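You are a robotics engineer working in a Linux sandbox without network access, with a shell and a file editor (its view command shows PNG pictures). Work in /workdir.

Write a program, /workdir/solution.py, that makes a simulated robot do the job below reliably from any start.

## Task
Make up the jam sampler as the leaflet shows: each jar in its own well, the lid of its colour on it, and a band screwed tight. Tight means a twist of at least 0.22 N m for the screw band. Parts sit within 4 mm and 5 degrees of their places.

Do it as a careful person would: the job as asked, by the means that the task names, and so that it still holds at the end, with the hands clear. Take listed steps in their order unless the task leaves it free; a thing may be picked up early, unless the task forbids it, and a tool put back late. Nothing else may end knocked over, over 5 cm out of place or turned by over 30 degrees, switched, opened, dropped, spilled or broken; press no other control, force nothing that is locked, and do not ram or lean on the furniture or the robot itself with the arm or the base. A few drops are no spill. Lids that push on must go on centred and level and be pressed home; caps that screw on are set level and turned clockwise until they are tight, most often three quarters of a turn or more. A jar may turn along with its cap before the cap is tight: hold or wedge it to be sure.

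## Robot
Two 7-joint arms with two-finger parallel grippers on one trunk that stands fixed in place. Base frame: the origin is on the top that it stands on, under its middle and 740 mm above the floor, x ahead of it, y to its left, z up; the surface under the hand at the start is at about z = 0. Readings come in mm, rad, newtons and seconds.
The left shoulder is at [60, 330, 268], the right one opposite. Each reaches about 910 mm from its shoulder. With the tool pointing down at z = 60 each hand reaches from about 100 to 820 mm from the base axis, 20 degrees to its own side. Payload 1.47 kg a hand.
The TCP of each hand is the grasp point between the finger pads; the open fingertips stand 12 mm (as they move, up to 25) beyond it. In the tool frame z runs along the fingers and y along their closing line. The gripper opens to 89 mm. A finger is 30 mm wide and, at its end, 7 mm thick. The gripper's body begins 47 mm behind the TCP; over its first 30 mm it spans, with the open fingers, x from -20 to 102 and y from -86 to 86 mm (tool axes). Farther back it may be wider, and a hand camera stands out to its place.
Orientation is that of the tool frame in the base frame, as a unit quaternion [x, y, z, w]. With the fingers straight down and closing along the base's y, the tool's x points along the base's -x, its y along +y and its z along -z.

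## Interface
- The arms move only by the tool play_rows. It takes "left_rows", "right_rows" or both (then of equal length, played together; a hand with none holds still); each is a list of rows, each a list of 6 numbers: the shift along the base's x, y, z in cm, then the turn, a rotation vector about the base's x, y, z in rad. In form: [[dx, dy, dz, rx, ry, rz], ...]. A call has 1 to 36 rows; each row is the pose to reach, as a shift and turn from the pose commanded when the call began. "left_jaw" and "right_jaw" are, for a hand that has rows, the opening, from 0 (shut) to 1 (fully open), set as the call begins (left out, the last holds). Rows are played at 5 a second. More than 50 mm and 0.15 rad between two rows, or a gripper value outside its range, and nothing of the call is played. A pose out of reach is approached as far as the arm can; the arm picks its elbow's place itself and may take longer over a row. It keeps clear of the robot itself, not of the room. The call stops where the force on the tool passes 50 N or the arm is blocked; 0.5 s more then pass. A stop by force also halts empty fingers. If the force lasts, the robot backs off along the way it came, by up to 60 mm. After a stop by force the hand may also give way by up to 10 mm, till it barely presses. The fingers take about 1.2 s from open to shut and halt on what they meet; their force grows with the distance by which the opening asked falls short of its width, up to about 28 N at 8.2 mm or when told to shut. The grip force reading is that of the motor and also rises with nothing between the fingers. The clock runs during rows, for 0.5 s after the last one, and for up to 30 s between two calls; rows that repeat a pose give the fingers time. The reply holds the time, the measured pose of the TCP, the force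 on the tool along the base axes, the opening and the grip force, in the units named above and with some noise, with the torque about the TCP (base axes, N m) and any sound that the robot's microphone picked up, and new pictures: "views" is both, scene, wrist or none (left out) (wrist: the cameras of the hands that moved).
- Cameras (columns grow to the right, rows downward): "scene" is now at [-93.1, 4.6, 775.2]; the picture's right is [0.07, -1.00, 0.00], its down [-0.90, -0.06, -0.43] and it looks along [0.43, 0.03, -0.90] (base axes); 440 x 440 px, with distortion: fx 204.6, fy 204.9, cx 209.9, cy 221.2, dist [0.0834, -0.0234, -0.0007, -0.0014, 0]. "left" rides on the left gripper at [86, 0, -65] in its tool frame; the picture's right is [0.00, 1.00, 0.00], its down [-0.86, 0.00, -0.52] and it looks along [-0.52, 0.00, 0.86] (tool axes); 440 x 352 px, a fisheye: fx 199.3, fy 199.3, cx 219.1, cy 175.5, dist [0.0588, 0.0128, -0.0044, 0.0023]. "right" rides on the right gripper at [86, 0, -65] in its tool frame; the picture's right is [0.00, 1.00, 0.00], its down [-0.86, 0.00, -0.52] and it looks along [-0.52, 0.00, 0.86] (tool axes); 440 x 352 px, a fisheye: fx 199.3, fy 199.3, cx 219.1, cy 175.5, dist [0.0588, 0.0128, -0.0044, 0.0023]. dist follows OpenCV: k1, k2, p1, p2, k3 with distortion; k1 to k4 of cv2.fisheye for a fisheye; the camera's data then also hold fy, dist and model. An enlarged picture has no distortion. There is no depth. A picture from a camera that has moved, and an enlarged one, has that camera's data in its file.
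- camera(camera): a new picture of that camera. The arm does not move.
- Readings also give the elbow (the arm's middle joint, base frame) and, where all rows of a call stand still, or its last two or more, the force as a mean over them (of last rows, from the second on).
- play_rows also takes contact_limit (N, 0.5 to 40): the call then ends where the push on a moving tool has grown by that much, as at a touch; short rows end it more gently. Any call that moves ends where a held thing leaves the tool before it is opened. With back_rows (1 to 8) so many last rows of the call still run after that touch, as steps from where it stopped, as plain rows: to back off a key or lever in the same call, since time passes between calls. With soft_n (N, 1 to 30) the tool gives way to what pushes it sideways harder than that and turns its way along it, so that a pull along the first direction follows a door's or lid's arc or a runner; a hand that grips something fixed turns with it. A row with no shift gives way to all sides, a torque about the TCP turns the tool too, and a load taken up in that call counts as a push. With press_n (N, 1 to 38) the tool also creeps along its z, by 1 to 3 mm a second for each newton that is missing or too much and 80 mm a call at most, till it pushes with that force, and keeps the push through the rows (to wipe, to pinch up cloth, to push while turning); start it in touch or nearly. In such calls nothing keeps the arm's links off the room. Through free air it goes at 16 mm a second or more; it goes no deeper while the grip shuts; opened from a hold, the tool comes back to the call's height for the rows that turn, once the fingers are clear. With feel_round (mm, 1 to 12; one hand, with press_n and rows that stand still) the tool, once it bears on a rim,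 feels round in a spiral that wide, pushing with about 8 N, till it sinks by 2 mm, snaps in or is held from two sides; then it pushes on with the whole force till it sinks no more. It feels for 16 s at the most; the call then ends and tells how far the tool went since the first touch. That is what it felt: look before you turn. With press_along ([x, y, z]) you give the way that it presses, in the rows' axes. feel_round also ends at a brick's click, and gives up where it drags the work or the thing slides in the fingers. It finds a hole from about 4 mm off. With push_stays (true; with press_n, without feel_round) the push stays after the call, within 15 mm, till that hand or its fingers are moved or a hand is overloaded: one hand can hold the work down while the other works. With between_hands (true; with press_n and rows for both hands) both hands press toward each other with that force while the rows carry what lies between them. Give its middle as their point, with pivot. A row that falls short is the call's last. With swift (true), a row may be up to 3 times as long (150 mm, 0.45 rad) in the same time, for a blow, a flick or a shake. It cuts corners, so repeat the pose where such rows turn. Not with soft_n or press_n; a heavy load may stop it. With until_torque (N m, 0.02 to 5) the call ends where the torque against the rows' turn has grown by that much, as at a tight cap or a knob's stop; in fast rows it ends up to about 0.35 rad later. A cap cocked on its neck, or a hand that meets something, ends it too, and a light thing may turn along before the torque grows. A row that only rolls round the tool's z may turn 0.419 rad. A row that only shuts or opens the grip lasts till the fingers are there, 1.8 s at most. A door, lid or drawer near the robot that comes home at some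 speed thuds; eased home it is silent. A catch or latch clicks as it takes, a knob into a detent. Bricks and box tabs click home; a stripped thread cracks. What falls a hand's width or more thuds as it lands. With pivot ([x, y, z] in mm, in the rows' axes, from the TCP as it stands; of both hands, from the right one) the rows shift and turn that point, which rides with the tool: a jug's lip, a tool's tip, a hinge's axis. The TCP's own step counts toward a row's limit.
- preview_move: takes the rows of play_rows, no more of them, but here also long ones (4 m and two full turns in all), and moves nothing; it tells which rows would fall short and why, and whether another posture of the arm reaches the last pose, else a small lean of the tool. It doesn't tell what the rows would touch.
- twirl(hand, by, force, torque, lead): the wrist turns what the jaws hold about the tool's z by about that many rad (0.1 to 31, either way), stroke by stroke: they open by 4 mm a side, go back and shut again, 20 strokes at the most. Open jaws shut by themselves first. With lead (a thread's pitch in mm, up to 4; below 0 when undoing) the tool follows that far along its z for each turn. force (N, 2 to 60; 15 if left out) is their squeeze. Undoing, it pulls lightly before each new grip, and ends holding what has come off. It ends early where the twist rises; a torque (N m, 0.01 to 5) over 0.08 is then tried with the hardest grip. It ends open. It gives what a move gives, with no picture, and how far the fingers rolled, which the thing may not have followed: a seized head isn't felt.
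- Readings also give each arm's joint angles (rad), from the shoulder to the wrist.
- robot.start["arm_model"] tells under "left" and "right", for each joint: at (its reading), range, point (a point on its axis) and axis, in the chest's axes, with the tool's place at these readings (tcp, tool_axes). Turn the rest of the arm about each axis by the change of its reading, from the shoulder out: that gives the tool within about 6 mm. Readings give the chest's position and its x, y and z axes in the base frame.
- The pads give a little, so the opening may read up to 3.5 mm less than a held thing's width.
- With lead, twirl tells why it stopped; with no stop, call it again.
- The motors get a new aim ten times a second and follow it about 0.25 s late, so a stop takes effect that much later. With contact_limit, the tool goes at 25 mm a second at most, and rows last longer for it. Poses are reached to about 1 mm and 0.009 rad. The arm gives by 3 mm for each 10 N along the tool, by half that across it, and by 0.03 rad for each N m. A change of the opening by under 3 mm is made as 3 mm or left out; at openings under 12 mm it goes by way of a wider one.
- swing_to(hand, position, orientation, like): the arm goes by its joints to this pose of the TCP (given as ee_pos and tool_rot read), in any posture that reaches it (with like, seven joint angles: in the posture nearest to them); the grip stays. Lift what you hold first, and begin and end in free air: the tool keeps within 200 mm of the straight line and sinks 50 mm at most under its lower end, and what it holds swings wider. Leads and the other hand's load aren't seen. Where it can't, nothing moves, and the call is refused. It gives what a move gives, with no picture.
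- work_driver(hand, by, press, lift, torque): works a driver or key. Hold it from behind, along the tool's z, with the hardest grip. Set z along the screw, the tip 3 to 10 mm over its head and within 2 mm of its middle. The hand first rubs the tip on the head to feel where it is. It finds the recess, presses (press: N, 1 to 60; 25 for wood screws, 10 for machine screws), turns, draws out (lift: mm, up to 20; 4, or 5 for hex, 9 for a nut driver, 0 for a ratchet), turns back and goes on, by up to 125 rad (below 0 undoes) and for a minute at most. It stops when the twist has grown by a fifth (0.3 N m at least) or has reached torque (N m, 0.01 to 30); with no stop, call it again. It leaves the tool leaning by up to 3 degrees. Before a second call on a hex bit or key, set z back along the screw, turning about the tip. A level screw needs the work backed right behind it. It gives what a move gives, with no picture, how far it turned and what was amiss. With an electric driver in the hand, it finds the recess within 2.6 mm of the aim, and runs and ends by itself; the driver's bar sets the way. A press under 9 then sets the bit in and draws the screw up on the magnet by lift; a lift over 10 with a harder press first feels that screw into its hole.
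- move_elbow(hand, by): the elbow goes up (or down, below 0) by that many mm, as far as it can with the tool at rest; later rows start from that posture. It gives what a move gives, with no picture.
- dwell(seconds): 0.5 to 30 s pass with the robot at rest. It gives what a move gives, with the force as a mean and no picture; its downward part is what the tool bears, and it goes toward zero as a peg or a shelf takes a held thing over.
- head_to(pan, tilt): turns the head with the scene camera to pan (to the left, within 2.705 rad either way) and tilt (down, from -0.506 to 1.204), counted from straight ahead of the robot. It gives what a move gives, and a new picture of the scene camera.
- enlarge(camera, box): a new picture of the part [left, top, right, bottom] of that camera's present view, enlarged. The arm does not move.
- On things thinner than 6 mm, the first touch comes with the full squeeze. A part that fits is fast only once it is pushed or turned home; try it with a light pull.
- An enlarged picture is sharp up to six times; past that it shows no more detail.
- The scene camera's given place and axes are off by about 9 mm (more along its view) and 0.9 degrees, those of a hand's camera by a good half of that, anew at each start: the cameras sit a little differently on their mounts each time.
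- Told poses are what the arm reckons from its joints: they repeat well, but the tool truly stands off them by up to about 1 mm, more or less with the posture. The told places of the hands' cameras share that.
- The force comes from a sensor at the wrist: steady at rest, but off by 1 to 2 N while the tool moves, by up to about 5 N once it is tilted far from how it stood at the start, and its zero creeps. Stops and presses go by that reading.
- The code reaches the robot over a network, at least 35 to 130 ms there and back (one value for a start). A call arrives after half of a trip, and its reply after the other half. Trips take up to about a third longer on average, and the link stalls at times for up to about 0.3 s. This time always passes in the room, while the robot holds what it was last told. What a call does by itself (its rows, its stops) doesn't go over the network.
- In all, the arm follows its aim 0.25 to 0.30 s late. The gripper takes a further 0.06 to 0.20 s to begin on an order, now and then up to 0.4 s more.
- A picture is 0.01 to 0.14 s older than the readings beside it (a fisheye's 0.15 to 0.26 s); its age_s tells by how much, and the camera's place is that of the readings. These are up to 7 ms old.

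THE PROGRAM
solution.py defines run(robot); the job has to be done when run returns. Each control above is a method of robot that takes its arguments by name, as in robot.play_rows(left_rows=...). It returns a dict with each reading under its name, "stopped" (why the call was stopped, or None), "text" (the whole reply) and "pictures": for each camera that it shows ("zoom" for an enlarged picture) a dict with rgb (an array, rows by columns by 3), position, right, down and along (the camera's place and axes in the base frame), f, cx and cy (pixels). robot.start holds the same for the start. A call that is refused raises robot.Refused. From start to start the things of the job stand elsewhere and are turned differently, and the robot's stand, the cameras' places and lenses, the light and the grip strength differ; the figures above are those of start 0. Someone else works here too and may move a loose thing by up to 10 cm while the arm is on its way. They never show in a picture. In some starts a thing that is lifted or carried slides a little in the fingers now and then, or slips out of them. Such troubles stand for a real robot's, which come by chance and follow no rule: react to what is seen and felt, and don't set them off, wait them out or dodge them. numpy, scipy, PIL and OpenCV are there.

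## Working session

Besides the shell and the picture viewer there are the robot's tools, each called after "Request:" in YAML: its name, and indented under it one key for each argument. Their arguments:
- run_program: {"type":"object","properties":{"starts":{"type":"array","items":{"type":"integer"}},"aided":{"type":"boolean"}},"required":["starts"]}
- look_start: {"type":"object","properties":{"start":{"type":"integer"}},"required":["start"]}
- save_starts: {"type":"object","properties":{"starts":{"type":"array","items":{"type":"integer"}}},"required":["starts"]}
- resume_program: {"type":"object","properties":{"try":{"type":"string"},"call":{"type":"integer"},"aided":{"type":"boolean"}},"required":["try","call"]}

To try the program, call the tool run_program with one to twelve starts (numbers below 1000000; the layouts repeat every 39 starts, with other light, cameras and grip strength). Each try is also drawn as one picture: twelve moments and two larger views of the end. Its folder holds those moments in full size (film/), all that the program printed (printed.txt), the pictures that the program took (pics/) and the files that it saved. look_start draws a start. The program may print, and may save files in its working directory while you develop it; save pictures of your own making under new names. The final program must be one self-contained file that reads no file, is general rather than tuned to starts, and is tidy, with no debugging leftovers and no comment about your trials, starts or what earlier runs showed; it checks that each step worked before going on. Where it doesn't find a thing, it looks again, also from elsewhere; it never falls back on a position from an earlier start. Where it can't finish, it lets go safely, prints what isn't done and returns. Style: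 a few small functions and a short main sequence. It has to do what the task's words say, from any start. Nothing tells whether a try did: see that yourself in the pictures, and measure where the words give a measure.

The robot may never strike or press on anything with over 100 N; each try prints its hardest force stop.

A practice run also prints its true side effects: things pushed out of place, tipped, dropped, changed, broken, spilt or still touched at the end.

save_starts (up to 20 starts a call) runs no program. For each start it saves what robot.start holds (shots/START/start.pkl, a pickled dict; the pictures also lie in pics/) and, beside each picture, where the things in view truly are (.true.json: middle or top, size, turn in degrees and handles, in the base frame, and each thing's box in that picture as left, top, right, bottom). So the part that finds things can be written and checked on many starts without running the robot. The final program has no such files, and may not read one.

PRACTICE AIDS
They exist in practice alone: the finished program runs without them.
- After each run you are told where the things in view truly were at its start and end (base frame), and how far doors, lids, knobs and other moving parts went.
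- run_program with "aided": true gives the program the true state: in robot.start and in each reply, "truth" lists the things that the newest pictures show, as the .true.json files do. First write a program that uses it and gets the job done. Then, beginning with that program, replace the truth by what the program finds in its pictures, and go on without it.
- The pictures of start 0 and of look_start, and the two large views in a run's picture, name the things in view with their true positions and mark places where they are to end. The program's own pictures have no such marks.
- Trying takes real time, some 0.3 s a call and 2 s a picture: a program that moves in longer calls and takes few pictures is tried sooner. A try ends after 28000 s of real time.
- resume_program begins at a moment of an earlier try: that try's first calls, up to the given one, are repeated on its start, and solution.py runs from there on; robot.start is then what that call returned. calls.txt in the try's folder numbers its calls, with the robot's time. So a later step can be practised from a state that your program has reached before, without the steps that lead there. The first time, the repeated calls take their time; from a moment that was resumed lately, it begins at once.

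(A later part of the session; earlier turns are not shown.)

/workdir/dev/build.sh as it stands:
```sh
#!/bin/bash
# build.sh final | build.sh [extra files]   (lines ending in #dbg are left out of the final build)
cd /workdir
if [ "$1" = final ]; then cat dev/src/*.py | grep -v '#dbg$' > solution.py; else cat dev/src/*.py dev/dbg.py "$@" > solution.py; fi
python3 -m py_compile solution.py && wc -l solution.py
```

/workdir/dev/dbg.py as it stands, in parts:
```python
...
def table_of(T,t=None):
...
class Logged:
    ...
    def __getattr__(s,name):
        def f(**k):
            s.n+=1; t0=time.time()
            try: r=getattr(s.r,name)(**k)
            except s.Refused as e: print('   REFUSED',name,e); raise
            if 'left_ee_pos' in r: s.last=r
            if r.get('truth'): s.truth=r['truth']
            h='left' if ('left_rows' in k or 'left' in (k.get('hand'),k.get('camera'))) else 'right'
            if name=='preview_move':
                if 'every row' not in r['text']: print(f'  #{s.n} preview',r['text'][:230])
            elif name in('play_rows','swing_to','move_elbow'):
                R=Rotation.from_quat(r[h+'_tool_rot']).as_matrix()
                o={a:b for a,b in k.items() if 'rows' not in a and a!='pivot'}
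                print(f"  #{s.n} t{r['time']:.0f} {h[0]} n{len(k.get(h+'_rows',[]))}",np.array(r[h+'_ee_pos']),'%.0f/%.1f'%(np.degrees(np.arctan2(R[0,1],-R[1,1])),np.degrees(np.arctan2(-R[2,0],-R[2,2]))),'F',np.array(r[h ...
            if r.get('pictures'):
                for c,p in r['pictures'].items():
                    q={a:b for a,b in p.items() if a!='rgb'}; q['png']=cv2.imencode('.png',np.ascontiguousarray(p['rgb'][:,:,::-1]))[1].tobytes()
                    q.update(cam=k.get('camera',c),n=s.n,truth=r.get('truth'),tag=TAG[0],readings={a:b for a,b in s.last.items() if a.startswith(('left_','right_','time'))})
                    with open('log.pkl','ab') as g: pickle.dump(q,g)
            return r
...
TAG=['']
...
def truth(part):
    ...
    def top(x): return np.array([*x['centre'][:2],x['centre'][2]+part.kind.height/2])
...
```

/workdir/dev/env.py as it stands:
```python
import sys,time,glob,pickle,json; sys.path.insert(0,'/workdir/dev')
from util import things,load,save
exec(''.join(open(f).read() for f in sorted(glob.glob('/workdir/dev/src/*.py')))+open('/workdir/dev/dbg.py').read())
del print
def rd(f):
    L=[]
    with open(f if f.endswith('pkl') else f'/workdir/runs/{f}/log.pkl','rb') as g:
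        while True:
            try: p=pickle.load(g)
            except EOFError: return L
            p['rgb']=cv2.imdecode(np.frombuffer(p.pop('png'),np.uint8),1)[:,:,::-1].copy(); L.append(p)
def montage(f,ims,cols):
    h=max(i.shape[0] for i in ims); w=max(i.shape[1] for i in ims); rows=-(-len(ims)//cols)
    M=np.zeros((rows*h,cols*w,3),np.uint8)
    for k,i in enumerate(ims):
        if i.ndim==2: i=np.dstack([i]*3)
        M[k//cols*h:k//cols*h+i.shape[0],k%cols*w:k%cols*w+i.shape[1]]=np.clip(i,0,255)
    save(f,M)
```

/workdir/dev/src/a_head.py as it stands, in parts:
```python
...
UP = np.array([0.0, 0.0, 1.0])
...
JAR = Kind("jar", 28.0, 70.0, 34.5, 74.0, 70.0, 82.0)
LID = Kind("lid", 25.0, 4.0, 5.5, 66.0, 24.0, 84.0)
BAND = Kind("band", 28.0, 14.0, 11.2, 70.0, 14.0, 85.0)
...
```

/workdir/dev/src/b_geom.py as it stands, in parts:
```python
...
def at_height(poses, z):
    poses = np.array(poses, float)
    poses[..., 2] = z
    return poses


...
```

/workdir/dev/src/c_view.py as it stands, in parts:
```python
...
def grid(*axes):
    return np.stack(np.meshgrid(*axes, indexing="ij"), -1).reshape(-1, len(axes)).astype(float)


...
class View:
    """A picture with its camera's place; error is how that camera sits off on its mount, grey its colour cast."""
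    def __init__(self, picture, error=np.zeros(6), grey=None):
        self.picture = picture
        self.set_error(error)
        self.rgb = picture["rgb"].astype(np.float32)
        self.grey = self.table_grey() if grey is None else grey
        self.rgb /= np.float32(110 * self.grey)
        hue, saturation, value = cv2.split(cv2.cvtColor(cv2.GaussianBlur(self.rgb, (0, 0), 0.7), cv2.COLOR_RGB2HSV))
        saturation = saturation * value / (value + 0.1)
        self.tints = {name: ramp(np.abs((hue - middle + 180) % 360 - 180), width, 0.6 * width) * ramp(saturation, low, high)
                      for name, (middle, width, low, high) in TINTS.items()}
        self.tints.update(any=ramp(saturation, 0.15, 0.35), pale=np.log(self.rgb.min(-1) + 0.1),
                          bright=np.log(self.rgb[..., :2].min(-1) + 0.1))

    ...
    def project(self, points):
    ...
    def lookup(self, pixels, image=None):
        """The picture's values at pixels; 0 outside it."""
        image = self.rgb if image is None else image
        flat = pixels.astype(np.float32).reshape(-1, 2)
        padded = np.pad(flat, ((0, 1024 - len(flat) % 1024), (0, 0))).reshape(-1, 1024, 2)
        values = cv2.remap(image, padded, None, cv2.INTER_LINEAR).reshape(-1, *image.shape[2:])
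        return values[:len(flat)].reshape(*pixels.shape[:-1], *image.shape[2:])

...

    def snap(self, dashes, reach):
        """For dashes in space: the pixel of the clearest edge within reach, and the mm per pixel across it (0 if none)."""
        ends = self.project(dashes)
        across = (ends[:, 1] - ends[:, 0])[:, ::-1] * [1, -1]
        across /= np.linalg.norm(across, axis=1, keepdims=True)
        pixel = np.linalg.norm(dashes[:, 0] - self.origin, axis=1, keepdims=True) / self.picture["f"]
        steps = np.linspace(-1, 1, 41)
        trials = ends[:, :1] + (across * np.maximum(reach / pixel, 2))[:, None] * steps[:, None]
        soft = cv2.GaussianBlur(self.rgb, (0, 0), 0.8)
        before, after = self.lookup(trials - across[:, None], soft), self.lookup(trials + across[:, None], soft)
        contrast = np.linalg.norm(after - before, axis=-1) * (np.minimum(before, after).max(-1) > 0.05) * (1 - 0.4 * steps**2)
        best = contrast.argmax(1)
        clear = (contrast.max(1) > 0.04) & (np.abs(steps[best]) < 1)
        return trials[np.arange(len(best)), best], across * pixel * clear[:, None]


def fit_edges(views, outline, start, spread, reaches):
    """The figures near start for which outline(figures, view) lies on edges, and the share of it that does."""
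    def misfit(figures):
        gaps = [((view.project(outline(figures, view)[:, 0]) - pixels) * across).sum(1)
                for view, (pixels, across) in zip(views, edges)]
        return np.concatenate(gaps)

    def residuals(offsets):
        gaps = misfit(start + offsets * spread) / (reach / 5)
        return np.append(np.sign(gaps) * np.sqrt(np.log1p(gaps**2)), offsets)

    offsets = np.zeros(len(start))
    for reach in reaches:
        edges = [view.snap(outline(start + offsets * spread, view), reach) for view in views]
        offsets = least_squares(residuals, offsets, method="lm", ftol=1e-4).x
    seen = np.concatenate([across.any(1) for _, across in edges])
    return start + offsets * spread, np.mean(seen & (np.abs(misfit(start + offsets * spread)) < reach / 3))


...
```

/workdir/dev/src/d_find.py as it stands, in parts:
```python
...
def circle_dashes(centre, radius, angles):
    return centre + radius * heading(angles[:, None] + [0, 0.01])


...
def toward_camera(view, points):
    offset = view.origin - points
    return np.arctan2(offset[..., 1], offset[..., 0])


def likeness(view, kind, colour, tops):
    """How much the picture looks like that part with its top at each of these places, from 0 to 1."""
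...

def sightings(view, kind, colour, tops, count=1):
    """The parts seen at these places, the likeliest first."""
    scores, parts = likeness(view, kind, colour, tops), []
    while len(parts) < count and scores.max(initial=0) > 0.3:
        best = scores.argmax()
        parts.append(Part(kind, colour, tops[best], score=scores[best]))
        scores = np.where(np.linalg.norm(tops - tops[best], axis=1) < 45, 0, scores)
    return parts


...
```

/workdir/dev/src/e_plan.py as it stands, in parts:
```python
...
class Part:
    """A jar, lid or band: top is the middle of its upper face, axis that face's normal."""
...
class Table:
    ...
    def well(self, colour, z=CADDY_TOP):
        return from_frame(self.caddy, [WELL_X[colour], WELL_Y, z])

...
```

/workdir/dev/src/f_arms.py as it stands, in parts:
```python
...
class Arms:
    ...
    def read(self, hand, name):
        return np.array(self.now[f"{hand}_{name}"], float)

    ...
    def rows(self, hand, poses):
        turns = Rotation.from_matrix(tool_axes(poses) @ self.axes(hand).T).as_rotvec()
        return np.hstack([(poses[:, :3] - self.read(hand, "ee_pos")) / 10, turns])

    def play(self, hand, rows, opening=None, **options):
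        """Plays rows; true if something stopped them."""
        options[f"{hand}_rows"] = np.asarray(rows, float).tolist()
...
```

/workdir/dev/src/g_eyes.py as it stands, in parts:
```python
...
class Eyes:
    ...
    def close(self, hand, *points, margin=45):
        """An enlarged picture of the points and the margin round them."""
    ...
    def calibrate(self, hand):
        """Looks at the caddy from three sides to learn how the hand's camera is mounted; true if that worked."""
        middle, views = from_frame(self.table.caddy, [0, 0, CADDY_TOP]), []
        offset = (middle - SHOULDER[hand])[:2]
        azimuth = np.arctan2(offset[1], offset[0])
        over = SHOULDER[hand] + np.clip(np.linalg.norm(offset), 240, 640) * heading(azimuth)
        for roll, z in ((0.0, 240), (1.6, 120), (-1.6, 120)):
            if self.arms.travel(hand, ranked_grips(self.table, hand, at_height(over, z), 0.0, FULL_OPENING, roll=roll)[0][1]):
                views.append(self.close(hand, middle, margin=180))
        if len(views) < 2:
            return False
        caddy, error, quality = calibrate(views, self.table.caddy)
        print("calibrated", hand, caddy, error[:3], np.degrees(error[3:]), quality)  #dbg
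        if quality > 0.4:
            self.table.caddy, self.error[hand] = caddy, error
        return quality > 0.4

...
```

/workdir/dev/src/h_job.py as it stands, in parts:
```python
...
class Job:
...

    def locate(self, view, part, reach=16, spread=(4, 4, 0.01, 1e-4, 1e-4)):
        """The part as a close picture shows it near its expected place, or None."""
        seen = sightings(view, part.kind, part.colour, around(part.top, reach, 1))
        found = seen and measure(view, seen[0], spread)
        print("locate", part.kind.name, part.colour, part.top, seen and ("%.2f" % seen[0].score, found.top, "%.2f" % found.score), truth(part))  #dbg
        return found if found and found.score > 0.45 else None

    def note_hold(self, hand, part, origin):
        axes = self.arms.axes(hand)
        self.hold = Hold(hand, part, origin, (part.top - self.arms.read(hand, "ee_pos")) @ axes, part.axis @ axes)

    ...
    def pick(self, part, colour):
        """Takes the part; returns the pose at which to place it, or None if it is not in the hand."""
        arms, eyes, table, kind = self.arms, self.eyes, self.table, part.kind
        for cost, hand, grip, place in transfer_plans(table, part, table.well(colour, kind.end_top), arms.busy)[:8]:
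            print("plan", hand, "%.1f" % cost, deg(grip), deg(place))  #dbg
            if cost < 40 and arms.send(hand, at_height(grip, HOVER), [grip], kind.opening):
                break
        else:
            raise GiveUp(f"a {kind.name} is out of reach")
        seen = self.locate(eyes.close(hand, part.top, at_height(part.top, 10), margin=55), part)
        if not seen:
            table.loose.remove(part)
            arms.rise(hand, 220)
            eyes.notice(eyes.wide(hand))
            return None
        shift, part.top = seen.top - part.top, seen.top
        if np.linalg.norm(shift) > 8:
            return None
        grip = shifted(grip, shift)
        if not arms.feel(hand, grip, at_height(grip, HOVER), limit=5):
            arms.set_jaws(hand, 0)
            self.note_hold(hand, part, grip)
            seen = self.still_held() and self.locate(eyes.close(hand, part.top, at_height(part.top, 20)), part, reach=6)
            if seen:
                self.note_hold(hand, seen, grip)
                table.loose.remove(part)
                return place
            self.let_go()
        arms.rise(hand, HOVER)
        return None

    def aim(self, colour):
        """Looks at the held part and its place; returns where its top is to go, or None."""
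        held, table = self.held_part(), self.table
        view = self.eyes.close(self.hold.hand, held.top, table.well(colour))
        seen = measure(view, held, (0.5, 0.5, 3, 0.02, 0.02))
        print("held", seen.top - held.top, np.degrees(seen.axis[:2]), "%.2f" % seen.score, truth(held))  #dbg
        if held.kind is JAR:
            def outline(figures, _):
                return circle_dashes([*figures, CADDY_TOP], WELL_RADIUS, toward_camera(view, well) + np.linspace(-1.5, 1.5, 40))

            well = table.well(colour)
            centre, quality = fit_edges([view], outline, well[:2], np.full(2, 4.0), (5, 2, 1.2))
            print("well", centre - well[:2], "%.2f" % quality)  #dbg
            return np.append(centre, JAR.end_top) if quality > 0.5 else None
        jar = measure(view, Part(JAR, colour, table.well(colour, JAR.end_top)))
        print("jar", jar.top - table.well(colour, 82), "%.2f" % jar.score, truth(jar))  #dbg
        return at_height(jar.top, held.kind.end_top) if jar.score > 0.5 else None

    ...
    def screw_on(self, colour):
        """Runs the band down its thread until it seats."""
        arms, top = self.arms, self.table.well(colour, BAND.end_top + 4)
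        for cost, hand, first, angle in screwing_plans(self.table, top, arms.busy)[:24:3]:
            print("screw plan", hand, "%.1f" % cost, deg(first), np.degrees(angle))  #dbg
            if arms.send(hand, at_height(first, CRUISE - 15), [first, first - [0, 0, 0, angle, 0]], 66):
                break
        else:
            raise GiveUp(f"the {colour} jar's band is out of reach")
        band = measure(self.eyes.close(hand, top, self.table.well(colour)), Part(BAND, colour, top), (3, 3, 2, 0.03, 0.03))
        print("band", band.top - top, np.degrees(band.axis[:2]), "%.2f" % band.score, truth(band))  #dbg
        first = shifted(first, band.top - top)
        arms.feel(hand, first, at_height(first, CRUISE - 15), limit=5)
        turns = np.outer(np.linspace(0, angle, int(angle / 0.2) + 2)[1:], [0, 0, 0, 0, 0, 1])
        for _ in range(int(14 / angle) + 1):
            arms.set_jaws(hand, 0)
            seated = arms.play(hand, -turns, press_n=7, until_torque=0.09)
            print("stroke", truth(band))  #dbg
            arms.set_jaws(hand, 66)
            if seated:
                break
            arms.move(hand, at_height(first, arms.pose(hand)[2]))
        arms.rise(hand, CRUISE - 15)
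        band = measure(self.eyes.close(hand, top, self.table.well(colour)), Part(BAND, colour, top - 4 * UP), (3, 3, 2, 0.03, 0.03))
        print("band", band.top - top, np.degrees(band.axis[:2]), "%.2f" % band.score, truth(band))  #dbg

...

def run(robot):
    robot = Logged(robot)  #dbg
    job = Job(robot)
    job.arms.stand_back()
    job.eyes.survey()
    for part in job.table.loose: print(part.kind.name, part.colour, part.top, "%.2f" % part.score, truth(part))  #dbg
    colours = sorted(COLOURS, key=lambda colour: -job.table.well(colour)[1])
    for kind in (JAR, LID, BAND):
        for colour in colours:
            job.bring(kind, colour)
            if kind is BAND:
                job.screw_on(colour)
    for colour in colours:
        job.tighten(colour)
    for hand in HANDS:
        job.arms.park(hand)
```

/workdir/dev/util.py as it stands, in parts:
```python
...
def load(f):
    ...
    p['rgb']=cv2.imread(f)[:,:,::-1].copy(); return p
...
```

```bash
cd /workdir; cat > dev/ed.py <<'E'
def edit(f,a,b):
    f=f if f.startswith('/') else '/workdir/dev/src/'+f; s=open(f).read(); assert s.count(a)==1,(f,a,s.count(a)); open(f,'w').write(s.replace(a,b))
def between(f,a,b,new):
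    f='/workdir/dev/src/'+f; s=open(f).read(); i=s.index(a); j=s.index(b,i) if b else len(s); open(f,'w').write(s[:i]+new+s[j:])
E
cd dev; python3 - <<'E'
from ed import *
between('c_view.py','    def snap(','def fit_edges','''    def crossings(self, dashes):
        """The pixel of each dash in space, and the picture's direction across it."""
        ends = self.project(dashes)
        across = (ends[..., 1, ::-1] - ends[..., 0, ::-1]) * [1, -1]
        return ends[..., 0, :], across / np.linalg.norm(across, axis=-1, keepdims=True)

    def contrast(self, pixels, across):
        before, after = self.lookup(pixels - across), self.lookup(pixels + across)
        return np.linalg.norm(after - before, axis=-1) * (np.minimum(before, after).max(-1) > 0.05)

    def snap(self, dashes, reach):
        """For dashes in space: the pixel of the clearest edge within reach, and the mm per pixel across it (0 if none)."""
        pixels, across = self.crossings(dashes)
        size = np.linalg.norm(dashes[:, 0] - self.origin, axis=1, keepdims=True) / self.picture["f"]
        steps = np.linspace(-1, 1, 41)
        trials = pixels[:, None] + (across * np.maximum(reach / size, 2))[:, None] * steps[:, None]
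        contrast = self.contrast(trials, (across * np.maximum(0.4 / size, 1))[:, None]) * (1 - 0.4 * steps**2)
        best = contrast.argmax(1)
        clear = (contrast.max(1) > 0.04) & (np.abs(steps[best]) < 1)
        return trials[np.arange(len(best)), best], across * size * clear[:, None]


''')
edit('c_view.py','self.rgb = picture["rgb"].astype(np.float32)','self.rgb = cv2.GaussianBlur(picture["rgb"].astype(np.float32), (0, 0), 0.7)')
edit('c_view.py','cv2.GaussianBlur(self.rgb, (0, 0), 0.7), cv2.COLOR','self.rgb, cv2.COLOR')
between('d_find.py','def sightings','','''def sightings(view, kind, colour, tops, count):
    """The parts seen at these places, the likeliest first."""
    scores, parts = likeness(view, kind, colour, tops), []
    while len(parts) < count and scores.max(initial=0) > 0.3:
        near = np.linalg.norm(tops - tops[scores.argmax()], axis=1) < 45
        parts.append(Part(kind, colour, np.average(tops[near], 0, scores[near]**4), score=scores.max()))
        scores[near] = 0
    return parts


def around(point, reach, step, heights=(0,)):
    steps = np.arange(-reach, reach + step / 2, step)
    return point + grid(steps, steps, heights)


# circular edges that a camera sees: radius, depth under the top, and the arc, counted from the side that faces it
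EDGES = {JAR: [(28, 24, -1.1, 1.1), (28, 46, -1.1, 1.1)],
         LID: [(20, 0, -1.5, 1.5), (20, 0, 1.6, 4.7), (25, 0, 1.2, 5.1)],
         BAND: [(20.7, 0, -1.8, 1.8), (27.7, 0, -1.5, 1.5), (27.7, 0, 1.6, 4.7)]}


def measure(view, part, tops, rise=0.01, tilt=1e-4):
    """The part with its edges fitted to the picture, from the best of these places; rise and tilt: how far they may be off."""
    def tipped(figures):
        return Rotation.from_rotvec([-figures[4], figures[3], 0]).as_matrix()

    def outline(figures, _=None):
        return figures[:3] + dashes @ tipped(figures).T

    facing = toward_camera(view, part.top)
    dashes = np.concatenate([circle_dashes(-depth * UP, radius, facing + np.linspace(first, last, 24))
                             for radius, depth, first, last in EDGES[part.kind]])
    pixels, across = view.crossings(tops[:, None, None] + outline(np.append([0, 0, 0], part.axis[:2]))[::2])
    width = max(0.7 * view.picture["f"] / np.linalg.norm(part.top - view.origin), 1)
    start = np.append(tops[np.tanh(4 * view.contrast(pixels, width * across)).sum(1).argmax()], part.axis[:2])
    figures, quality = fit_edges([view], outline, start, np.array([2, 2, rise, tilt, tilt]), (2.5, 1.2, 1.2))
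    return Part(part.kind, part.colour, figures[:3], tipped(figures)[:, 2], quality)


def locate(view, part, reach, heights=(0,), **freedom):
    """The part as a close picture shows it within reach of its expected place, or None."""
    tops = around(part.top, reach, 0.8, heights)
    scores = likeness(view, part.kind, part.colour, tops)
    found = scores.max() > 0.15 and measure(view, part, tops[scores > 0.2 * scores.max()], **freedom)
    print("locate", part.kind.name, part.colour, part.top, "%.2f" % scores.max(), found and "%s %s %.2f %s" % (found.top - part.top, np.degrees(found.axis[:2]), found.score, truth(found)) or truth(part))  #dbg
    return found if found and found.score > 0.5 else None


''')
between('h_job.py','    def locate(','    def note_hold','')
edit('h_job.py','self.locate(eyes.close(hand, part.top, at_height(part.top, 10), margin=55), part)','locate(eyes.close(hand, part.top, at_height(part.top, 10), margin=55), part, 18)')
edit('h_job.py','self.locate(eyes.close(hand, part.top, at_height(part.top, 20)), part, reach=6)\n            if seen:','measure(eyes.close(hand, part.top, at_height(part.top, 20)), part, around(part.top, 5, 0.5))\n            print("gripped", seen and (seen.top - part.top, "%.2f" % seen.score, truth(seen)))  #dbg\n            if seen and seen.score > 0.5:')
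edit('h_job.py','measure(view, held, (0.5, 0.5, 3, 0.02, 0.02))','measure(view, held, held.top[None], 3, 0.02)')
edit('h_job.py','measure(view, Part(JAR, colour, table.well(colour, JAR.end_top)))','measure(view, Part(JAR, colour, table.well(colour, JAR.end_top)), around(table.well(colour, JAR.end_top), 6, 0.6))')
edit('h_job.py','Part(BAND, colour, top), (3, 3, 2, 0.03, 0.03))','Part(BAND, colour, top), around(top, 5, 0.7, (-2, 0, 2)), 2, 0.03)')
edit('h_job.py','Part(BAND, colour, top - 4 * UP), (3, 3, 2, 0.03, 0.03))','Part(BAND, colour, top), around(top, 5, 0.7, (-4, -2, 0)), 2, 0.03)')
edit('h_job.py','def run(robot):\n    robot = Logged(robot)  #dbg\n','def run(robot):\n')
edit('g_eyes.py','np.degrees(error[3:]), quality)  #dbg','np.degrees(error[3:]), "%.2f" % quality); ERR[hand] = (error, self.grey[hand])  #dbg')
edit('/workdir/dev/dbg.py',"tag=TAG[0],","tag=TAG[0],cal=ERR.get(k.get('camera')),")
open('dbg.py','a').write('''ERR={}
_run=run
def run(robot):
    import traceback
    try: _run(Logged(robot))
    except Exception: print('CRASH',traceback.format_exc()[-700:])
''')
E
cd ..; cat > dev/c7.py <<'E'
exec(open('/workdir/dev/env.py').read())
CAL=pickle.load(open('view/cal.pkl','rb'))
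R={}
_p=print
def print(*a): pass
for (r,h),(k,e,g) in CAL.items():
    for p in rd(r):
        if p['cam']==h and p['tag'].startswith('hover'):
            v=View(p,e,g); T=table_of(p['truth']); kind=p['tag'][6:]; ee=p['readings'][h+'_ee_pos']
            q=min([x for x in T.loose if x.kind.name==kind],key=lambda x:np.hypot(*(x.top-ee)[:2])); t0=time.time()
            f=locate(v,Part(q.kind,q.colour,q.top+[5,-4,0]),18)
            R.setdefault(kind,[]).append('%.1f/%.2f'%(np.linalg.norm(f.top-q.top),f.score) if f else 'NONE')
for k in R: _p(k,*R[k])
_p(time.time()-t0)
E
python3 dev/c7.py; for s in 0 2 10 24; do grep '^lid\|^band' runs/020_start$s/log.txt | sed 's/ tilt 0 yaw.*//; s/  */ /g'; done; grep '^  #' runs/020_start0/log.txt | sed -n '22,50p' | sed 's/  */ /g'| cut -c1-170
```

```text
jar 0.9/0.98 1.4/1.00 0.6/1.00 0.4/0.94 0.4/0.94 0.3/0.96 0.3/0.92 0.3/0.88 1.2/0.98 0.6/0.90 0.3/0.94 0.7/0.92 0.7/0.94 0.1/0.98 0.3/1.00 0.2/1.00 1.1/0.92 1.6/0.92 1.3/0.98 0.5/0.92 6.7/1.00 0.8/0.92
band 1.0/1.00 2.2/1.00 0.8/1.00 1.0/1.00 0.9/0.97 0.8/1.00 1.5/1.00 0.8/1.00 1.7/1.00 1.4/1.00 1.1/1.00 0.5/1.00 NONE 1.6/1.00 0.9/0.99 1.7/1.00 0.9/1.00 1.2/1.00 0.6/1.00 0.9/1.00 1.3/1.00 NONE 1.5/1.00 1.1/1.00 1.2/0.97 1.2/1.00 0.6/1.00 0.7/0.54
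lid 1.5/1.00 1.2/1.00 1.0/1.00 1.3/1.00 1.5/1.00 1.0/1.00 1.6/1.00 1.2/1.00 1.2/0.96 1.5/1.00 1.4/1.00 1.5/0.99 0.6/1.00 0.9/1.00 0.2/1.00 0.9/1.00 1.0/1.00 0.9/1.00 1.0/1.00 0.6/1.00 0.5/1.00 1.1/0.99
0.01835942268371582
band None [425.1 24.9 14. ] 0.80 T[-0.1 0.1 0. ]
band None [227.1 312.9 14. ] 0.63 T[-4.1 0.1 0. ]
lid red [ 339.1 -296.5 24. ] 0.48 T[-2.1 -4.5 0. ]
lid orange [ 341.5 -211.4 24. ] 0.77 T[-0.5 -2.6 0. ]
lid purple [ 251.2 -208.2 24. ] 0.78 T[ 1.8 -0.8 0. ]
lid green [ 245.2 -295.2 24. ] 0.59 T[ 3.8 -1.8 0. ]
band None [ 68.2 -181.2 14. ] 0.34 T[-2.2 -5.8 0. ]
band None [ 32.2 166.8 14. ] 0.31 T[0.8 5.2 0. ]
band None [302.4 270.4 14. ] 0.73 T[0.6 2.6 0. ]
band None [119.4 219.4 14. ] 0.73 T[-1.4 -1.4 0. ]
lid red [ 359.6 -415.4 24. ] 0.61 T[-0.6 1.4 0. ]
lid purple [ 239.6 -376.4 24. ] 0.61 T[1.4 2.4 0. ]
lid orange [ 317.6 -334.4 24. ] 0.76 T[ 2.4 -0.6 0. ]
lid green [ 278.6 -454.4 24. ] 0.74 T[1.4 1.4 0. ]
band None [ 568.4 -467.1 14. ] 0.81 T[-1.4 -2.9 0. ]
band None [ 419.3 -123. 14. ] 0.79 T[ 1.7 -2. 0. ]
lid red [ 401.1 -497.9 24. ] 0.68 T[ 1.9 -0.1 0. ]
lid purple [ 284.1 -461.9 24. ] 0.81 T[-0.1 1.9 0. ]
lid orange [ 362.1 -419.9 24. ] 0.81 T[-0.1 0.9 0. ]
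lid green [ 326.1 -536.9 24. ] 0.80 T[-2.1 -1.1 0. ]
band None [208.4 -4.1 14. ] 0.81 T[-0.4 -0.9 0. ]
band None [142.4 121.9 14. ] 0.78 T[ 0.6 -1.9 0. ]
band None [ 379.4 -289.1 14. ] 0.72 T[ 1.6 -0.9 0. ]
band None [ 205.4 -301.1 14. ] 0.69 T[ 1.6 -1.9 0. ]
band None [186.9 223. 14. ] 0.75 T[-2.9 -1. 0. ]
lid red [ 260. -399.1 24. ] 0.49 T[-1. -0.9 0. ]
lid orange [ 302. -321.1 24. ] 0.78 T[-1. -0.9 0. ]
lid green [ 182. -357.1 24. ] 0.62 T[-0. -0.9 0. ]
band None [ 527.5 -442.9 14. ] 0.80 T[-1.5 -1.1 0. ]
band None [ 559.7 -289. 14. ] 0.72 T[ 1.3 -4. 0. ]
lid purple [ 222.5 -280.9 24. ] 0.70 T[1.5 0.9 0. ]
band None [108.5 112.1 14. ] 0.48 T[-1.5 2.9 0. ]
 #41 t58 r n7 [339.4 76.3 262.7] 60/0.2 F [0.2 0.2 0.2] Tz 0.0 w 88.8 q [ 0.5 0.1 0.5 1.9 -0. 1.2 -0.1] 
 #45 t62 r n15 [338.2 75.5 142.4] 150/-0.2 F [0.1 0.2 0.2] Tz 0.01 w 88.8 q [ 0.4 0.2 0.6 2.1 -0.1 0.9 -1.5] 
 #48 preview right hand would fall short: row 27, 28, 29, 30 (row 27: joint 7 at its end (1 is at the shoulder); short by 1.0 mm and 0.768 rad; another posture of the arm
 #49 preview right hand would fall short: row 30, 31, 32, 33 (row 30: joint 7 at its end (1 is at the shoulder); short by 0.0 mm and 0.768 rad; another posture of the arm
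 #50 preview right hand would fall short: row 33, 34, 35, 36 (row 33: joint 7 at its end (1 is at the shoulder); short by 3.0 mm and 0.75 rad; another posture of the arm 
 #51 preview right hand would fall short: row 30, 31, 32, 33, 34, 35, 36 (row 30: joint 7 at its end (1 is at the shoulder); short by 1.0 mm and 0.768 rad; another postur
 #52 preview right hand would fall short: row 29, 30, 31, 32, 33, 34, 35, 36 (row 29: the arm would meet the robot's body; short by 7.0 mm and 1.885 rad; another posture 
 #53 preview right hand would fall short: row 28, 29, 30, 31, 32, 33, 34, 35, 36 (row 28: the arm would meet the robot's body; short by 14.0 mm and 1.833 rad; another pos
 #54 preview right hand would fall short: row 31, 32, 33, 34, 35, 36 (row 31: the arm would meet the robot's body; short by 11.0 mm and 2.199 rad; another posture of the 
 #55 t68 r n6 [338.9 75.2 339.9] 150/-0.2 F [ 0.3 0.3 -0.1] Tz 0.0 w 88.8 q [ 0.4 0.1 0.6 1.7 -0. 1.4 -1.6] 
 #56 t71 r n0 [ 185.3 -709.3 319.7] -72/-0.0 F [0.2 0.3 0.1] Tz 0.0 w 88.8 q [-0.5 -0.3 -0.6 2.1 -0.2 1.4 0.2] hand=right position=[186.12894495810747, -709.5938477422344
 #58 t76 l n26 [191.3 72.6 121.5] -60/-0.0 F [-0.1 0. 0.2] Tz 0.0 w 74.0 q [ 0.8 -0.5 0.3 2.8 0.2 0.8 -0.1] left_jaw=0.83 
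 #61 t81 l n15 [191.1 75.5 57.2] -60/0.1 F [-0.3 0.1 0.1] Tz 0.0 w 74.0 q [ 0.8 -0.3 0.4 2.9 0.2 0.5 -0.1] act_limit=5 
 #62 t83 l n1 [191.1 75.3 57.7] -60/0.1 F [ 0. -0.2 0. ] Tz 0.0 w 54.8 q [ 0.8 -0.3 0.4 2.9 0.2 0.5 -0.1] left_jaw=0.00 
 #66 t88 l n10 [335.6 197.3 174.5] -30/-0.0 F [-0.3 0.1 -1.9] Tz -0.01 w 54.8 q [ 0.4 -0.5 0. 2.7 0. 1. -0.1] 
 #69 t90 l n3 [336. 199.3 119.6] -30/0.2 F [-0.2 0.4 -1.9] Tz -0.01 w 54.8 q [ 0.4 -0.4 0. 2.8 0. 0.8 -0.1] 
 #72 t93 l n2 [339.1 197.7 91.2] -30/0.1 F [-0.1 -0.1 -1.9] Tz -0.01 w 54.8 q [ 0.4 -0.3 0. 2.8 0. 0.7 -0.1] 
 #73 t95 l n6 [338.9 198.4 70. ] -30/0.1 F [-0.1 0.2 -1.9] Tz -0.01 w 54.8 q [ 0.4 -0.2 0. 2.8 0. 0.6 -0.1] act_limit=3.00 row 6 (left hand): the force on the tool change
 #74 t96 l n1 [338.9 198.3 70. ] -30/0.1 F [-0.2 0.4 0. ] Tz -0.01 w 73.3 q [ 0.4 -0.2 0. 2.8 0. 0.6 -0.1] left_jaw=0.83 
 #75 t98 l n4 [338.4 198.9 159.7] -30/-0.2 F [-0.1 0.2 -0.1] Tz -0.02 w 73.3 q [ 0.4 -0.5 0. 2.7 0. 0.9 -0.1] 
 #79 t102 l n13 [544.4 322.8 122.2] -80/0.4 F [-0.2 0.1 0.1] Tz 0.0 w 73.6 q [ 0.3 0.2 -0.3 2.1 0.1 0.8 -1.4] left_jaw=0.83 
 #82 t107 l n15 [546.3 328.8 57.7] -80/-0.1 F [-0.2 0.1 -0.1] Tz 0.0 w 73.3 q [ 0.2 0.3 -0.2 2.2 0.1 0.7 -1.5] act_limit=5 
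 #83 t109 l n1 [546.2 328.6 57.6] -80/-0.1 F [0.2 0.1 0.1] Tz -0.01 w 55.1 q [ 0.2 0.3 -0.2 2.2 0.1 0.7 -1.5] left_jaw=0.00 
 #87 t114 l n14 [336.6 112.4 175. ] -50/-0.0 F [ 0.1 -0.1 -2.1] Tz -0.01 w 55.1 q [ 0.6 -0.3 0.1 2.5 0. 0.9 -0.2] 
 #90 t117 l n3 [336.2 112.3 119.5] -50/-0.2 F [-0.3 -0.1 -1.8] Tz -0.01 w 55.1 q [ 0.6 -0.2 0.1 2.6 0. 0.7 -0.2] 
 #93 t119 l n2 [339.4 112.3 92. ] -50/-0.2 F [-0.3 0. -1.8] Tz -0.01 w 55.1 q [ 0.6 -0.1 0.1 2.6 0. 0.6 -0.2] 
 #94 t121 l n6 [339. 112.4 69.5] -50/0.2 F [-0.1 -0.2 -2.1] Tz -0.01 w 55.1 q [ 0.6 -0.1 0.1 2.7 0. 0.6 -0.2] act_limit=3.00 row 6 (left hand): the force on the tool chan
 #95 t122 l n1 [339.1 112.4 69.6] -50/0.2 F [-0.3 0. 0.1] Tz -0.01 w 73.6 q [ 0.6 -0.1 0.1 2.7 0. 0.6 -0.2] left_jaw=0.83 
 #96 t124 l n4 [338.4 112.4 160.1] -50/0.1 F [-0.3 0. -0.1] Tz -0.02 w 73.6 q [ 0.6 -0.3 0.1 2.6 0. 0.9 -0.2] 
```

```bash
cd /workdir
cd dev; python3 - <<'E'
from ed import *
edit('f_arms.py','''.as_rotvec()
        return np.hstack''','''.as_rotvec()
        for before, turn in zip(turns, turns[1:]):
            if np.linalg.norm(turn - before) > np.pi:
                turn *= 1 - 2 * np.pi / np.linalg.norm(turn)
        return np.hstack''')
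E
cd ..; cat > dev/log.sh <<'E'
#!/bin/bash
# log.sh run_start [pattern]
grep -v '^  #' /workdir/runs/$1/log.txt | sed 's/ tilt 0 yaw [-0-9.]*//g; s/array(//g; s/  */ /g; s/\[ /[/g; s/ \]/]/g' | grep -E "${2:-.}" | cut -c1-170
E
cat > dev/calls.sh <<'E'
#!/bin/bash
# calls.sh run_start from to
awk -v a=$2 -v b=$3 '/^  #/{n=substr($1,2)+0} n>=a&&n<=b' /workdir/runs/$1/log.txt | sed 's/ tilt 0 yaw/ yaw/g; s/array(//g; s/  */ /g; s/\[ /[/g; s/ \]/]/g' | cut -c1-${4:-190}
E
chmod +x dev/*.sh; dev/build.sh
```

```text
1029 solution.py
```

Request:
run_program:
  starts: [0,2,10,24]
  aided: true

```text
start 0: the program ran to its end; ended at 135 s after 92 calls; force stops 0; side effects: js jar1 is still touched; picture: runs/021_start0/film.png
truly, at the start (base frame, mm): jam caddy middle [323.0, 70.0, 14.0], turned -90.0 degrees; strawberry jam jar middle [190.0, 74.0, 35.0], turned -139.0 degrees; red flat lid middle [337.0, -301.0, 22.0], turned 177.0 degrees; grape jam jar middle [545.0, 327.0, 35.0], turned 86.0 degrees; purple flat lid middle [253.0, -209.0, 22.0], turned 177.0 degrees; peach jam jar middle [443.0, 117.0, 35.0], turned -64.0 degrees; orange flat lid middle [341.0, -214.0, 22.0], turned 177.0 degrees; mint jam jar middle [145.0, 180.0, 35.0], turned 72.0 degrees; green flat lid middle [249.0, -297.0, 22.0], turned 177.0 degrees; screw band middle [425.0, 25.0, 7.0], turned -177.0 degrees; screw band middle [66.0, -187.0, 7.0], turned 38.0 degrees; screw band middle [33.0, 172.0, 7.0], turned -26.0 degrees; screw band middle [223.0, 313.0, 7.0], turned -120.0 degrees; sampler leaflet middle [631.0, 49.0, 133.0], turned -97.0 degrees; lid rest middle [295.0, -255.0, 10.0], turned -93.0 degrees
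truly, at the end (base frame, mm): jam caddy middle [323.0, 70.0, 14.0], turned -90.0 degrees; strawberry jam jar middle [339.0, 198.0, 47.0], turned -109.0 degrees; red flat lid middle [337.0, -301.0, 22.0], turned 177.0 degrees; grape jam jar middle [339.0, 112.0, 61.0], turned 117.0 degrees; purple flat lid middle [253.0, -209.0, 22.0], turned 177.0 degrees; peach jam jar middle [443.0, 117.0, 35.0], turned -64.0 degrees; orange flat lid middle [341.0, -214.0, 22.0], turned 177.0 degrees; mint jam jar middle [145.0, 180.0, 35.0], turned 72.0 degrees; green flat lid middle [249.0, -297.0, 22.0], turned 177.0 degrees; screw band middle [425.0, 25.0, 7.0], turned -177.0 degrees; screw band middle [66.0, -187.0, 7.0], turned 38.0 degrees; screw band middle [33.0, 172.0, 7.0], turned -26.0 degrees; screw band middle [223.0, 313.0, 7.0], turned -120.0 degrees; sampler leaflet middle [631.0, 49.0, 133.0], turned -97.0 degrees; green and cream tile middle [250.0, -612.0, 10.0], turned -92.0 degrees; red and cream tile middle [330.0, -612.0, 10.0], turned 177.0 degrees

start 2: the program ran to its end; ended at 166 s after 113 calls; force stops 0; side effects: js jar2 is still touched; picture: runs/021_start2/film.png
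truly, at the start (base frame, mm): jam caddy middle [318.0, -70.0, 14.0], turned -90.0 degrees; strawberry jam jar middle [445.0, -34.0, 35.0], turned 158.0 degrees; red flat lid middle [359.0, -414.0, 22.0], turned -154.0 degrees; grape jam jar middle [132.0, -19.0, 35.0], turned 153.0 degrees; purple flat lid middle [241.0, -374.0, 22.0], turned -154.0 degrees; peach jam jar middle [584.0, 282.0, 35.0], turned -88.0 degrees; orange flat lid middle [320.0, -335.0, 22.0], turned -154.0 degrees; mint jam jar middle [432.0, 150.0, 35.0], turned 173.0 degrees; green flat lid middle [280.0, -453.0, 22.0], turned -154.0 degrees; screw band middle [567.0, -470.0, 7.0], turned 8.0 degrees; screw band middle [421.0, -125.0, 7.0], turned -171.0 degrees; screw band middle [303.0, 273.0, 7.0], turned 31.0 degrees; screw band middle [118.0, 218.0, 7.0], turned -29.0 degrees; red and cream tile middle [330.0, -552.0, 10.0], turned -85.0 degrees; lid rest middle [300.0, -394.0, 10.0], turned -64.0 degrees; green and cream tile middle [410.0, -632.0, 10.0], turned 89.0 degrees
truly, at the end (base frame, mm): jam caddy middle [318.0, -70.0, 14.0], turned -90.0 degrees; strawberry jam jar middle [332.0, 60.0, 47.0], turned 179.0 degrees; red flat lid middle [359.0, -414.0, 22.0], turned -154.0 degrees; grape jam jar middle [332.0, -27.0, 47.0], turned 174.0 degrees; purple flat lid middle [241.0, -374.0, 22.0], turned -154.0 degrees; peach jam jar middle [334.0, -113.0, 61.0], turned -57.0 degrees; orange flat lid middle [320.0, -335.0, 22.0], turned -154.0 degrees; mint jam jar middle [432.0, 150.0, 35.0], turned 173.0 degrees; green flat lid middle [280.0, -453.0, 22.0], turned -154.0 degrees; screw band middle [421.0, -125.0, 7.0], turned -171.0 degrees; screw band middle [303.0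, 273.0, 7.0], turned 31.0 degrees; screw band middle [118.0, 218.0, 7.0], turned -29.0 degrees; lid rest middle [300.0, -394.0, 10.0], turned -64.0 degrees; sampler leaflet middle [641.0, -171.0, 133.0], turned -99.0 degrees; rotor vane middle [317.0, 790.0, 40.0], turned -90.0 degrees; rotor vane middle [389.0, 790.0, 40.0], turned -90.0 degrees

start 10: the program ran to its end; ended at 585 s after 368 calls; force stops 0; side effects: js band0 is still touched; picture: runs/021_start10/film.png
truly, at the start (base frame, mm): jam caddy middle [249.0, -149.0, 14.0], turned -174.0 degrees; strawberry jam jar middle [103.0, 5.0, 35.0], turned 39.0 degrees; red flat lid middle [403.0, -498.0, 22.0], turned -153.0 degrees; grape jam jar middle [362.0, 120.0, 35.0], turned 75.0 degrees; purple flat lid middle [284.0, -460.0, 22.0], turned -153.0 degrees; peach jam jar middle [371.0, 249.0, 35.0], turned 7.0 degrees; orange flat lid middle [362.0, -419.0, 22.0], turned -153.0 degrees; mint jam jar middle [342.0, -12.0, 35.0], turned -26.0 degrees; green flat lid middle [324.0, -538.0, 22.0], turned -153.0 degrees; screw band middle [207.0, -303.0, 7.0], turned -158.0 degrees; screw band middle [381.0, -290.0, 7.0], turned -56.0 degrees; screw band middle [208.0, -5.0, 7.0], turned 62.0 degrees; screw band middle [143.0, 120.0, 7.0], turned 96.0 degrees; lid rest middle [343.0, -479.0, 10.0], turned -63.0 degrees; red and cream tile middle [330.0, -652.0, 10.0], turned -85.0 degrees; blue and yellow tile middle [250.0, -652.0, 10.0], turned -92.0 degrees
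truly, at the end (base frame, mm): jam caddy middle [250.0, -149.0, 14.0], turned -174.0 degrees; strawberry jam jar middle [379.0, -151.0, 47.0], turned -58.0 degrees; grape jam jar middle [295.0, -160.0, 47.0], turned 64.0 degrees; peach jam jar middle [207.0, -166.0, 47.0], turned 1.0 degrees; orange flat lid middle [208.0, -166.0, 82.0], turned -118.0 degrees; mint jam jar middle [122.0, -175.0, 47.0], turned -37.0 degrees; green flat lid middle [123.0, -175.0, 82.0], turned -62.0 degrees; screw band middle [125.0, -174.0, 89.0], turned -128.0 degrees; screw band middle [207.0, -166.0, 78.0], turned -54.0 degrees; screw band middle [295.0, -160.0, 78.0], turned 7.0 degrees; screw band middle [379.0, -151.0, 78.0], turned -46.0 degrees; rotor vane middle [317.0, 690.0, 40.0], turned -90.0 degrees; vane holder middle [274.0, 750.0, 19.0], turned -90.0 degrees; rotor vane middle [389.0, 690.0, 40.0], turned -90.0 degrees; lid rest middle [343.0, -479.0, 10.0], turned -63.0 degrees

start 24: the program ran to its end; ended at 520 s after 338 calls; force stops 0; side effects: none; picture: runs/021_start24/film.png
truly, at the start (base frame, mm): jam caddy middle [286.0, -33.0, 14.0], turned -109.0 degrees; strawberry jam jar middle [313.0, 232.0, 35.0], turned -15.0 degrees; red flat lid middle [259.0, -400.0, 22.0], turned 152.0 degrees; grape jam jar middle [316.0, 334.0, 35.0], turned 7.0 degrees; purple flat lid middle [224.0, -280.0, 22.0], turned 152.0 degrees; peach jam jar middle [200.0, 420.0, 35.0], turned 30.0 degrees; orange flat lid middle [301.0, -322.0, 22.0], turned 152.0 degrees; mint jam jar middle [417.0, 387.0, 35.0], turned -157.0 degrees; green flat lid middle [182.0, -358.0, 22.0], turned 152.0 degrees; screw band middle [561.0, -293.0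, 7.0], turned 106.0 degrees; screw band middle [526.0, -444.0, 7.0], turned 56.0 degrees; screw band middle [107.0, 115.0, 7.0], turned -87.0 degrees; screw band middle [184.0, 222.0, 7.0], turned 129.0 degrees; sampler leaflet middle [573.0, 91.0, 133.0], turned -92.0 degrees; lid rest middle [241.0, -340.0, 10.0], turned -118.0 degrees
truly, at the end (base frame, mm): jam caddy middle [285.0, -33.0, 14.0], turned -109.0 degrees; strawberry jam jar middle [340.0, 84.0, 47.0], turned -34.0 degrees; red flat lid middle [340.0, 84.0, 82.0], turned -148.0 degrees; grape jam jar middle [312.0, 4.0, 47.0], turned -79.0 degrees; purple flat lid middle [312.0, 4.0, 82.0], turned 162.0 degrees; peach jam jar middle [284.0, -79.0, 47.0], turned -103.0 degrees; orange flat lid middle [284.0, -79.0, 82.0], turned 177.0 degrees; mint jam jar middle [255.0, -158.0, 47.0], turned 123.0 degrees; green flat lid middle [255.0, -157.0, 82.0], turned -166.0 degrees; screw band middle [284.0, -79.0, 78.0], turned 124.0 degrees; screw band middle [526.0, -444.0, 7.0], turned 56.0 degrees; screw band middle [312.0, 4.0, 78.0], turned -109.0 degrees; screw band middle [340.0, 84.0, 78.0], turned 106.0 degrees; lid rest middle [241.0, -340.0, 10.0], turned -118.0 degrees; sampler leaflet middle [573.0, 91.0, 133.0], turned -92.0 degrees; rotor vane middle [339.0, 840.0, 40.0], turned -90.0 degrees
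```

```bash
cd /workdir; dev/log.sh 021_start0 '^[^jlbp]|^loc|^placed' | head -22; echo; dev/log.sh 021_start2 '^(cal|well|touch|grip)'; echo; dev/log.sh 021_start10 | tail -52 | grep -v '^ \|^held'; echo; dev/log.sh 021_start24 | tail -14| grep -v '^ '; grep -h preview runs/021*/log.txt | cut -c1-200 | tail -5
```

```text
calibrated left [324.8 71. 4.7] [1.5 -0.2 -9.5] [0. -0.2 -0.1] 0.92
calibrated right [323. 70.4 4.7] [4.6 -4.5 0.9] [-0. -0.1 -0.3] 0.95
===== jar red
locate jar red [188.1 75.7 70.] 1.00 [3.1 -1.5 0.] [-0. 0.] 1.00 T[-1.2 -0.3 -0.]
gripped ([1.1, 0.7, 0.]), '0.96', 'T[-1.3 -0.9 -0.]')
held [-0. -1.1 -0.4] [-0.4 0.3] 0.98 T[-1.5 -2.3 -0.2]
well [2.1 0.3] 0.80
held [0. -0.7 0.4] [-0.7 0.2] 1.00 T[-1. -1.3 1.3]
well [1.9 0.1] 0.88
touch [0.3 0.7 0.1] T[-1.4 -1.1 -0.1]
placed T[-0.1 -1.5 0.]
===== jar purple
locate jar purple [547.5 323.9 70.] 1.00 [-1.7 4.6 0.] [-0. 0.] 0.98 T[-0.8 -1.5 -0.]
gripped ([1. , 0.3, 0.]), '0.96', 'T[-0.8 -1.8 -0.]')
held [1.1 -0.4 0.4] [-0.3 0.5] 0.98 T[0.2 -1.8 0.7]
well [1.7 0.5] 0.85
held [0.2 -0.3 -0.4] [-0.3 0.5] 0.96 T[-1.1 -1.7 0.1]
well [2. 0.2] 0.88
touch [0.5 -0.1 13.7] T[-0.5 -1.5 0.3]
CRASH Traceback (most recent call last):
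 File "solution.py", line 1028, in run
 try: _run(Logged(robot))

calibrated left [317.3 -69.3 4.7] [1. 2.3 3.9] [-0.3 -0.1 -0.1] 0.95
calibrated right [317.3 -70. 4.7] [-3.6 -5.1 0.5] [0.3 0.2 0.2] 0.95
gripped ([0.2, -0.5, 0.]), '0.98', 'T[0.9 0.7 -0.]')
well [1.7 -0.5] 0.97
well [2. -0.1] 0.97
touch [-0.6 0.4 -0.2] T[0.9 0.6 0.2]
gripped ([-0. , -0.4, 0.]), '0.88', 'T[0.1 1.1 -0.]')
well [0.5 -0.3] 0.88
well [0.5 -0.2] 0.90
touch [0.3 -0.4 0.2] T[0.4 0.4 -0.2]
gripped ([-0.3, 0.7, 0.]), '0.83', 'T[0.8 -0.5 -0.]')
well [0.2 0.7] 1.00
well [-0.4 0.6] 0.93
touch [0.4 0.4 13.8] T[2.2 -1.1 0.2]

plan right 3.0 [208.3 -3.8 25.3 70. 0.] [293.6 -158.3 96.3 30. 0.]
locate band None [208.3 -3.8 14.] 1.00 [0.2 -1.3 -0.] [-0. -0.] 1.00 T[-0.4 0. 0.]
gripped ([-0.6, 0.2, -0.]), '0.99', 'T[0.2 -0.1 0.]')
jar [0. -1.1 0.] 0.73 T[0.4 -0.6 -0.]
jar [-0.4 -1. 0.] 0.79 T[0.8 -0.7 -0.]
touch [0.7 -0.3 4.6] T[0.1 -0.4 0.4]
placed T[0.8 -0.7 5.]
screw plan right 2.1 [293.6 -158.3 100.3 110. 0.] 219.9999999999999
band [0.6 -1.9 -0.] [0. -0.1] 0.99 T[-0.2 0.2 1.]
stroke T[0.8 1.2 -2.]
stroke T[0.8 0.2 -3.]
band [0.7 -0.8 -4.5] [-0.1 0.1] 0.85 T[0.7 -0.8 0.5]
===== band orange
plan right 4.2 [380.3 -286.5 28.4 10. 15.] [207.9 -167. 99.4 40. 15.]
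locate band None [380.5 -286.5 14.] 1.00 [-0.3 -2.8 -0.] [-0. -0.] 1.00 T[0.8 -0.7 0.]
gripped ([-0.4, 0.8, -0.]), '1.00', 'T[1.2 -0.5 0.]')
jar [0.9 0.8 0.] 0.85 T[0.1 -0.9 -0.]
jar [1. 0.5 0.] 0.85 T[0. -0.6 -0.]
touch [-0.5 -0.2 4.2] T[0.5 0.6 0.8]
placed T[0. 0.4 5.]
screw plan left 4.3 [208. -166.9 100.3 60. 0.] 149.99999999999994
band [1. 0.7 -0.4] [0. -0.] 1.00 T[-0.1 0.2 1.4]
stroke T[-0.1 -0.8 -0.6]
stroke T[-2.1 0.2 -2.6]
stroke T[-1.1 0.2 -2.6]
band [-1. 2.4 -4.5] [0.3 -0.] 0.86 T[0. -1.5 0.5]
===== band green
plan right 5.2 [208. -299.2 29.7 10. 28.] [122.9 -175.1 100.7 40. 28.]
locate band None [207.4 -299.3 14.] 1.00 [-0.9 -3.2 -0.] [-0. -0.] 1.00 T[0.6 -0.4 0.]
gripped ([-1. , 0.2, 0.]), '0.92', 'T[1.6 0.4 -0.]')
jar [-0.1 0.7 0.] 0.81 T[0.6 -0.2 -0.]
jar [0.1 0.5 0.] 0.85 T[0.5 -0.1 -0.]
touch [1. 0.5 10.6] T[1.5 0.4 0.4] tilt 4 yaw -128.0
CRASH Traceback (most recent call last):
<run_path>.GiveUp: not seated

plan right 6720295.4 [527.3 -442.3 29.7 -180. 28.] [256.2 -158.8 100.7 40. 28.]
plan left 6912771.3 [527.3 -442.2 29.7 -190. 28.] [255.9 -159.8 100.7 -80. 28.]
CRASH Traceback (most recent call last):
<run_path>.GiveUp: a band is out of reach
```

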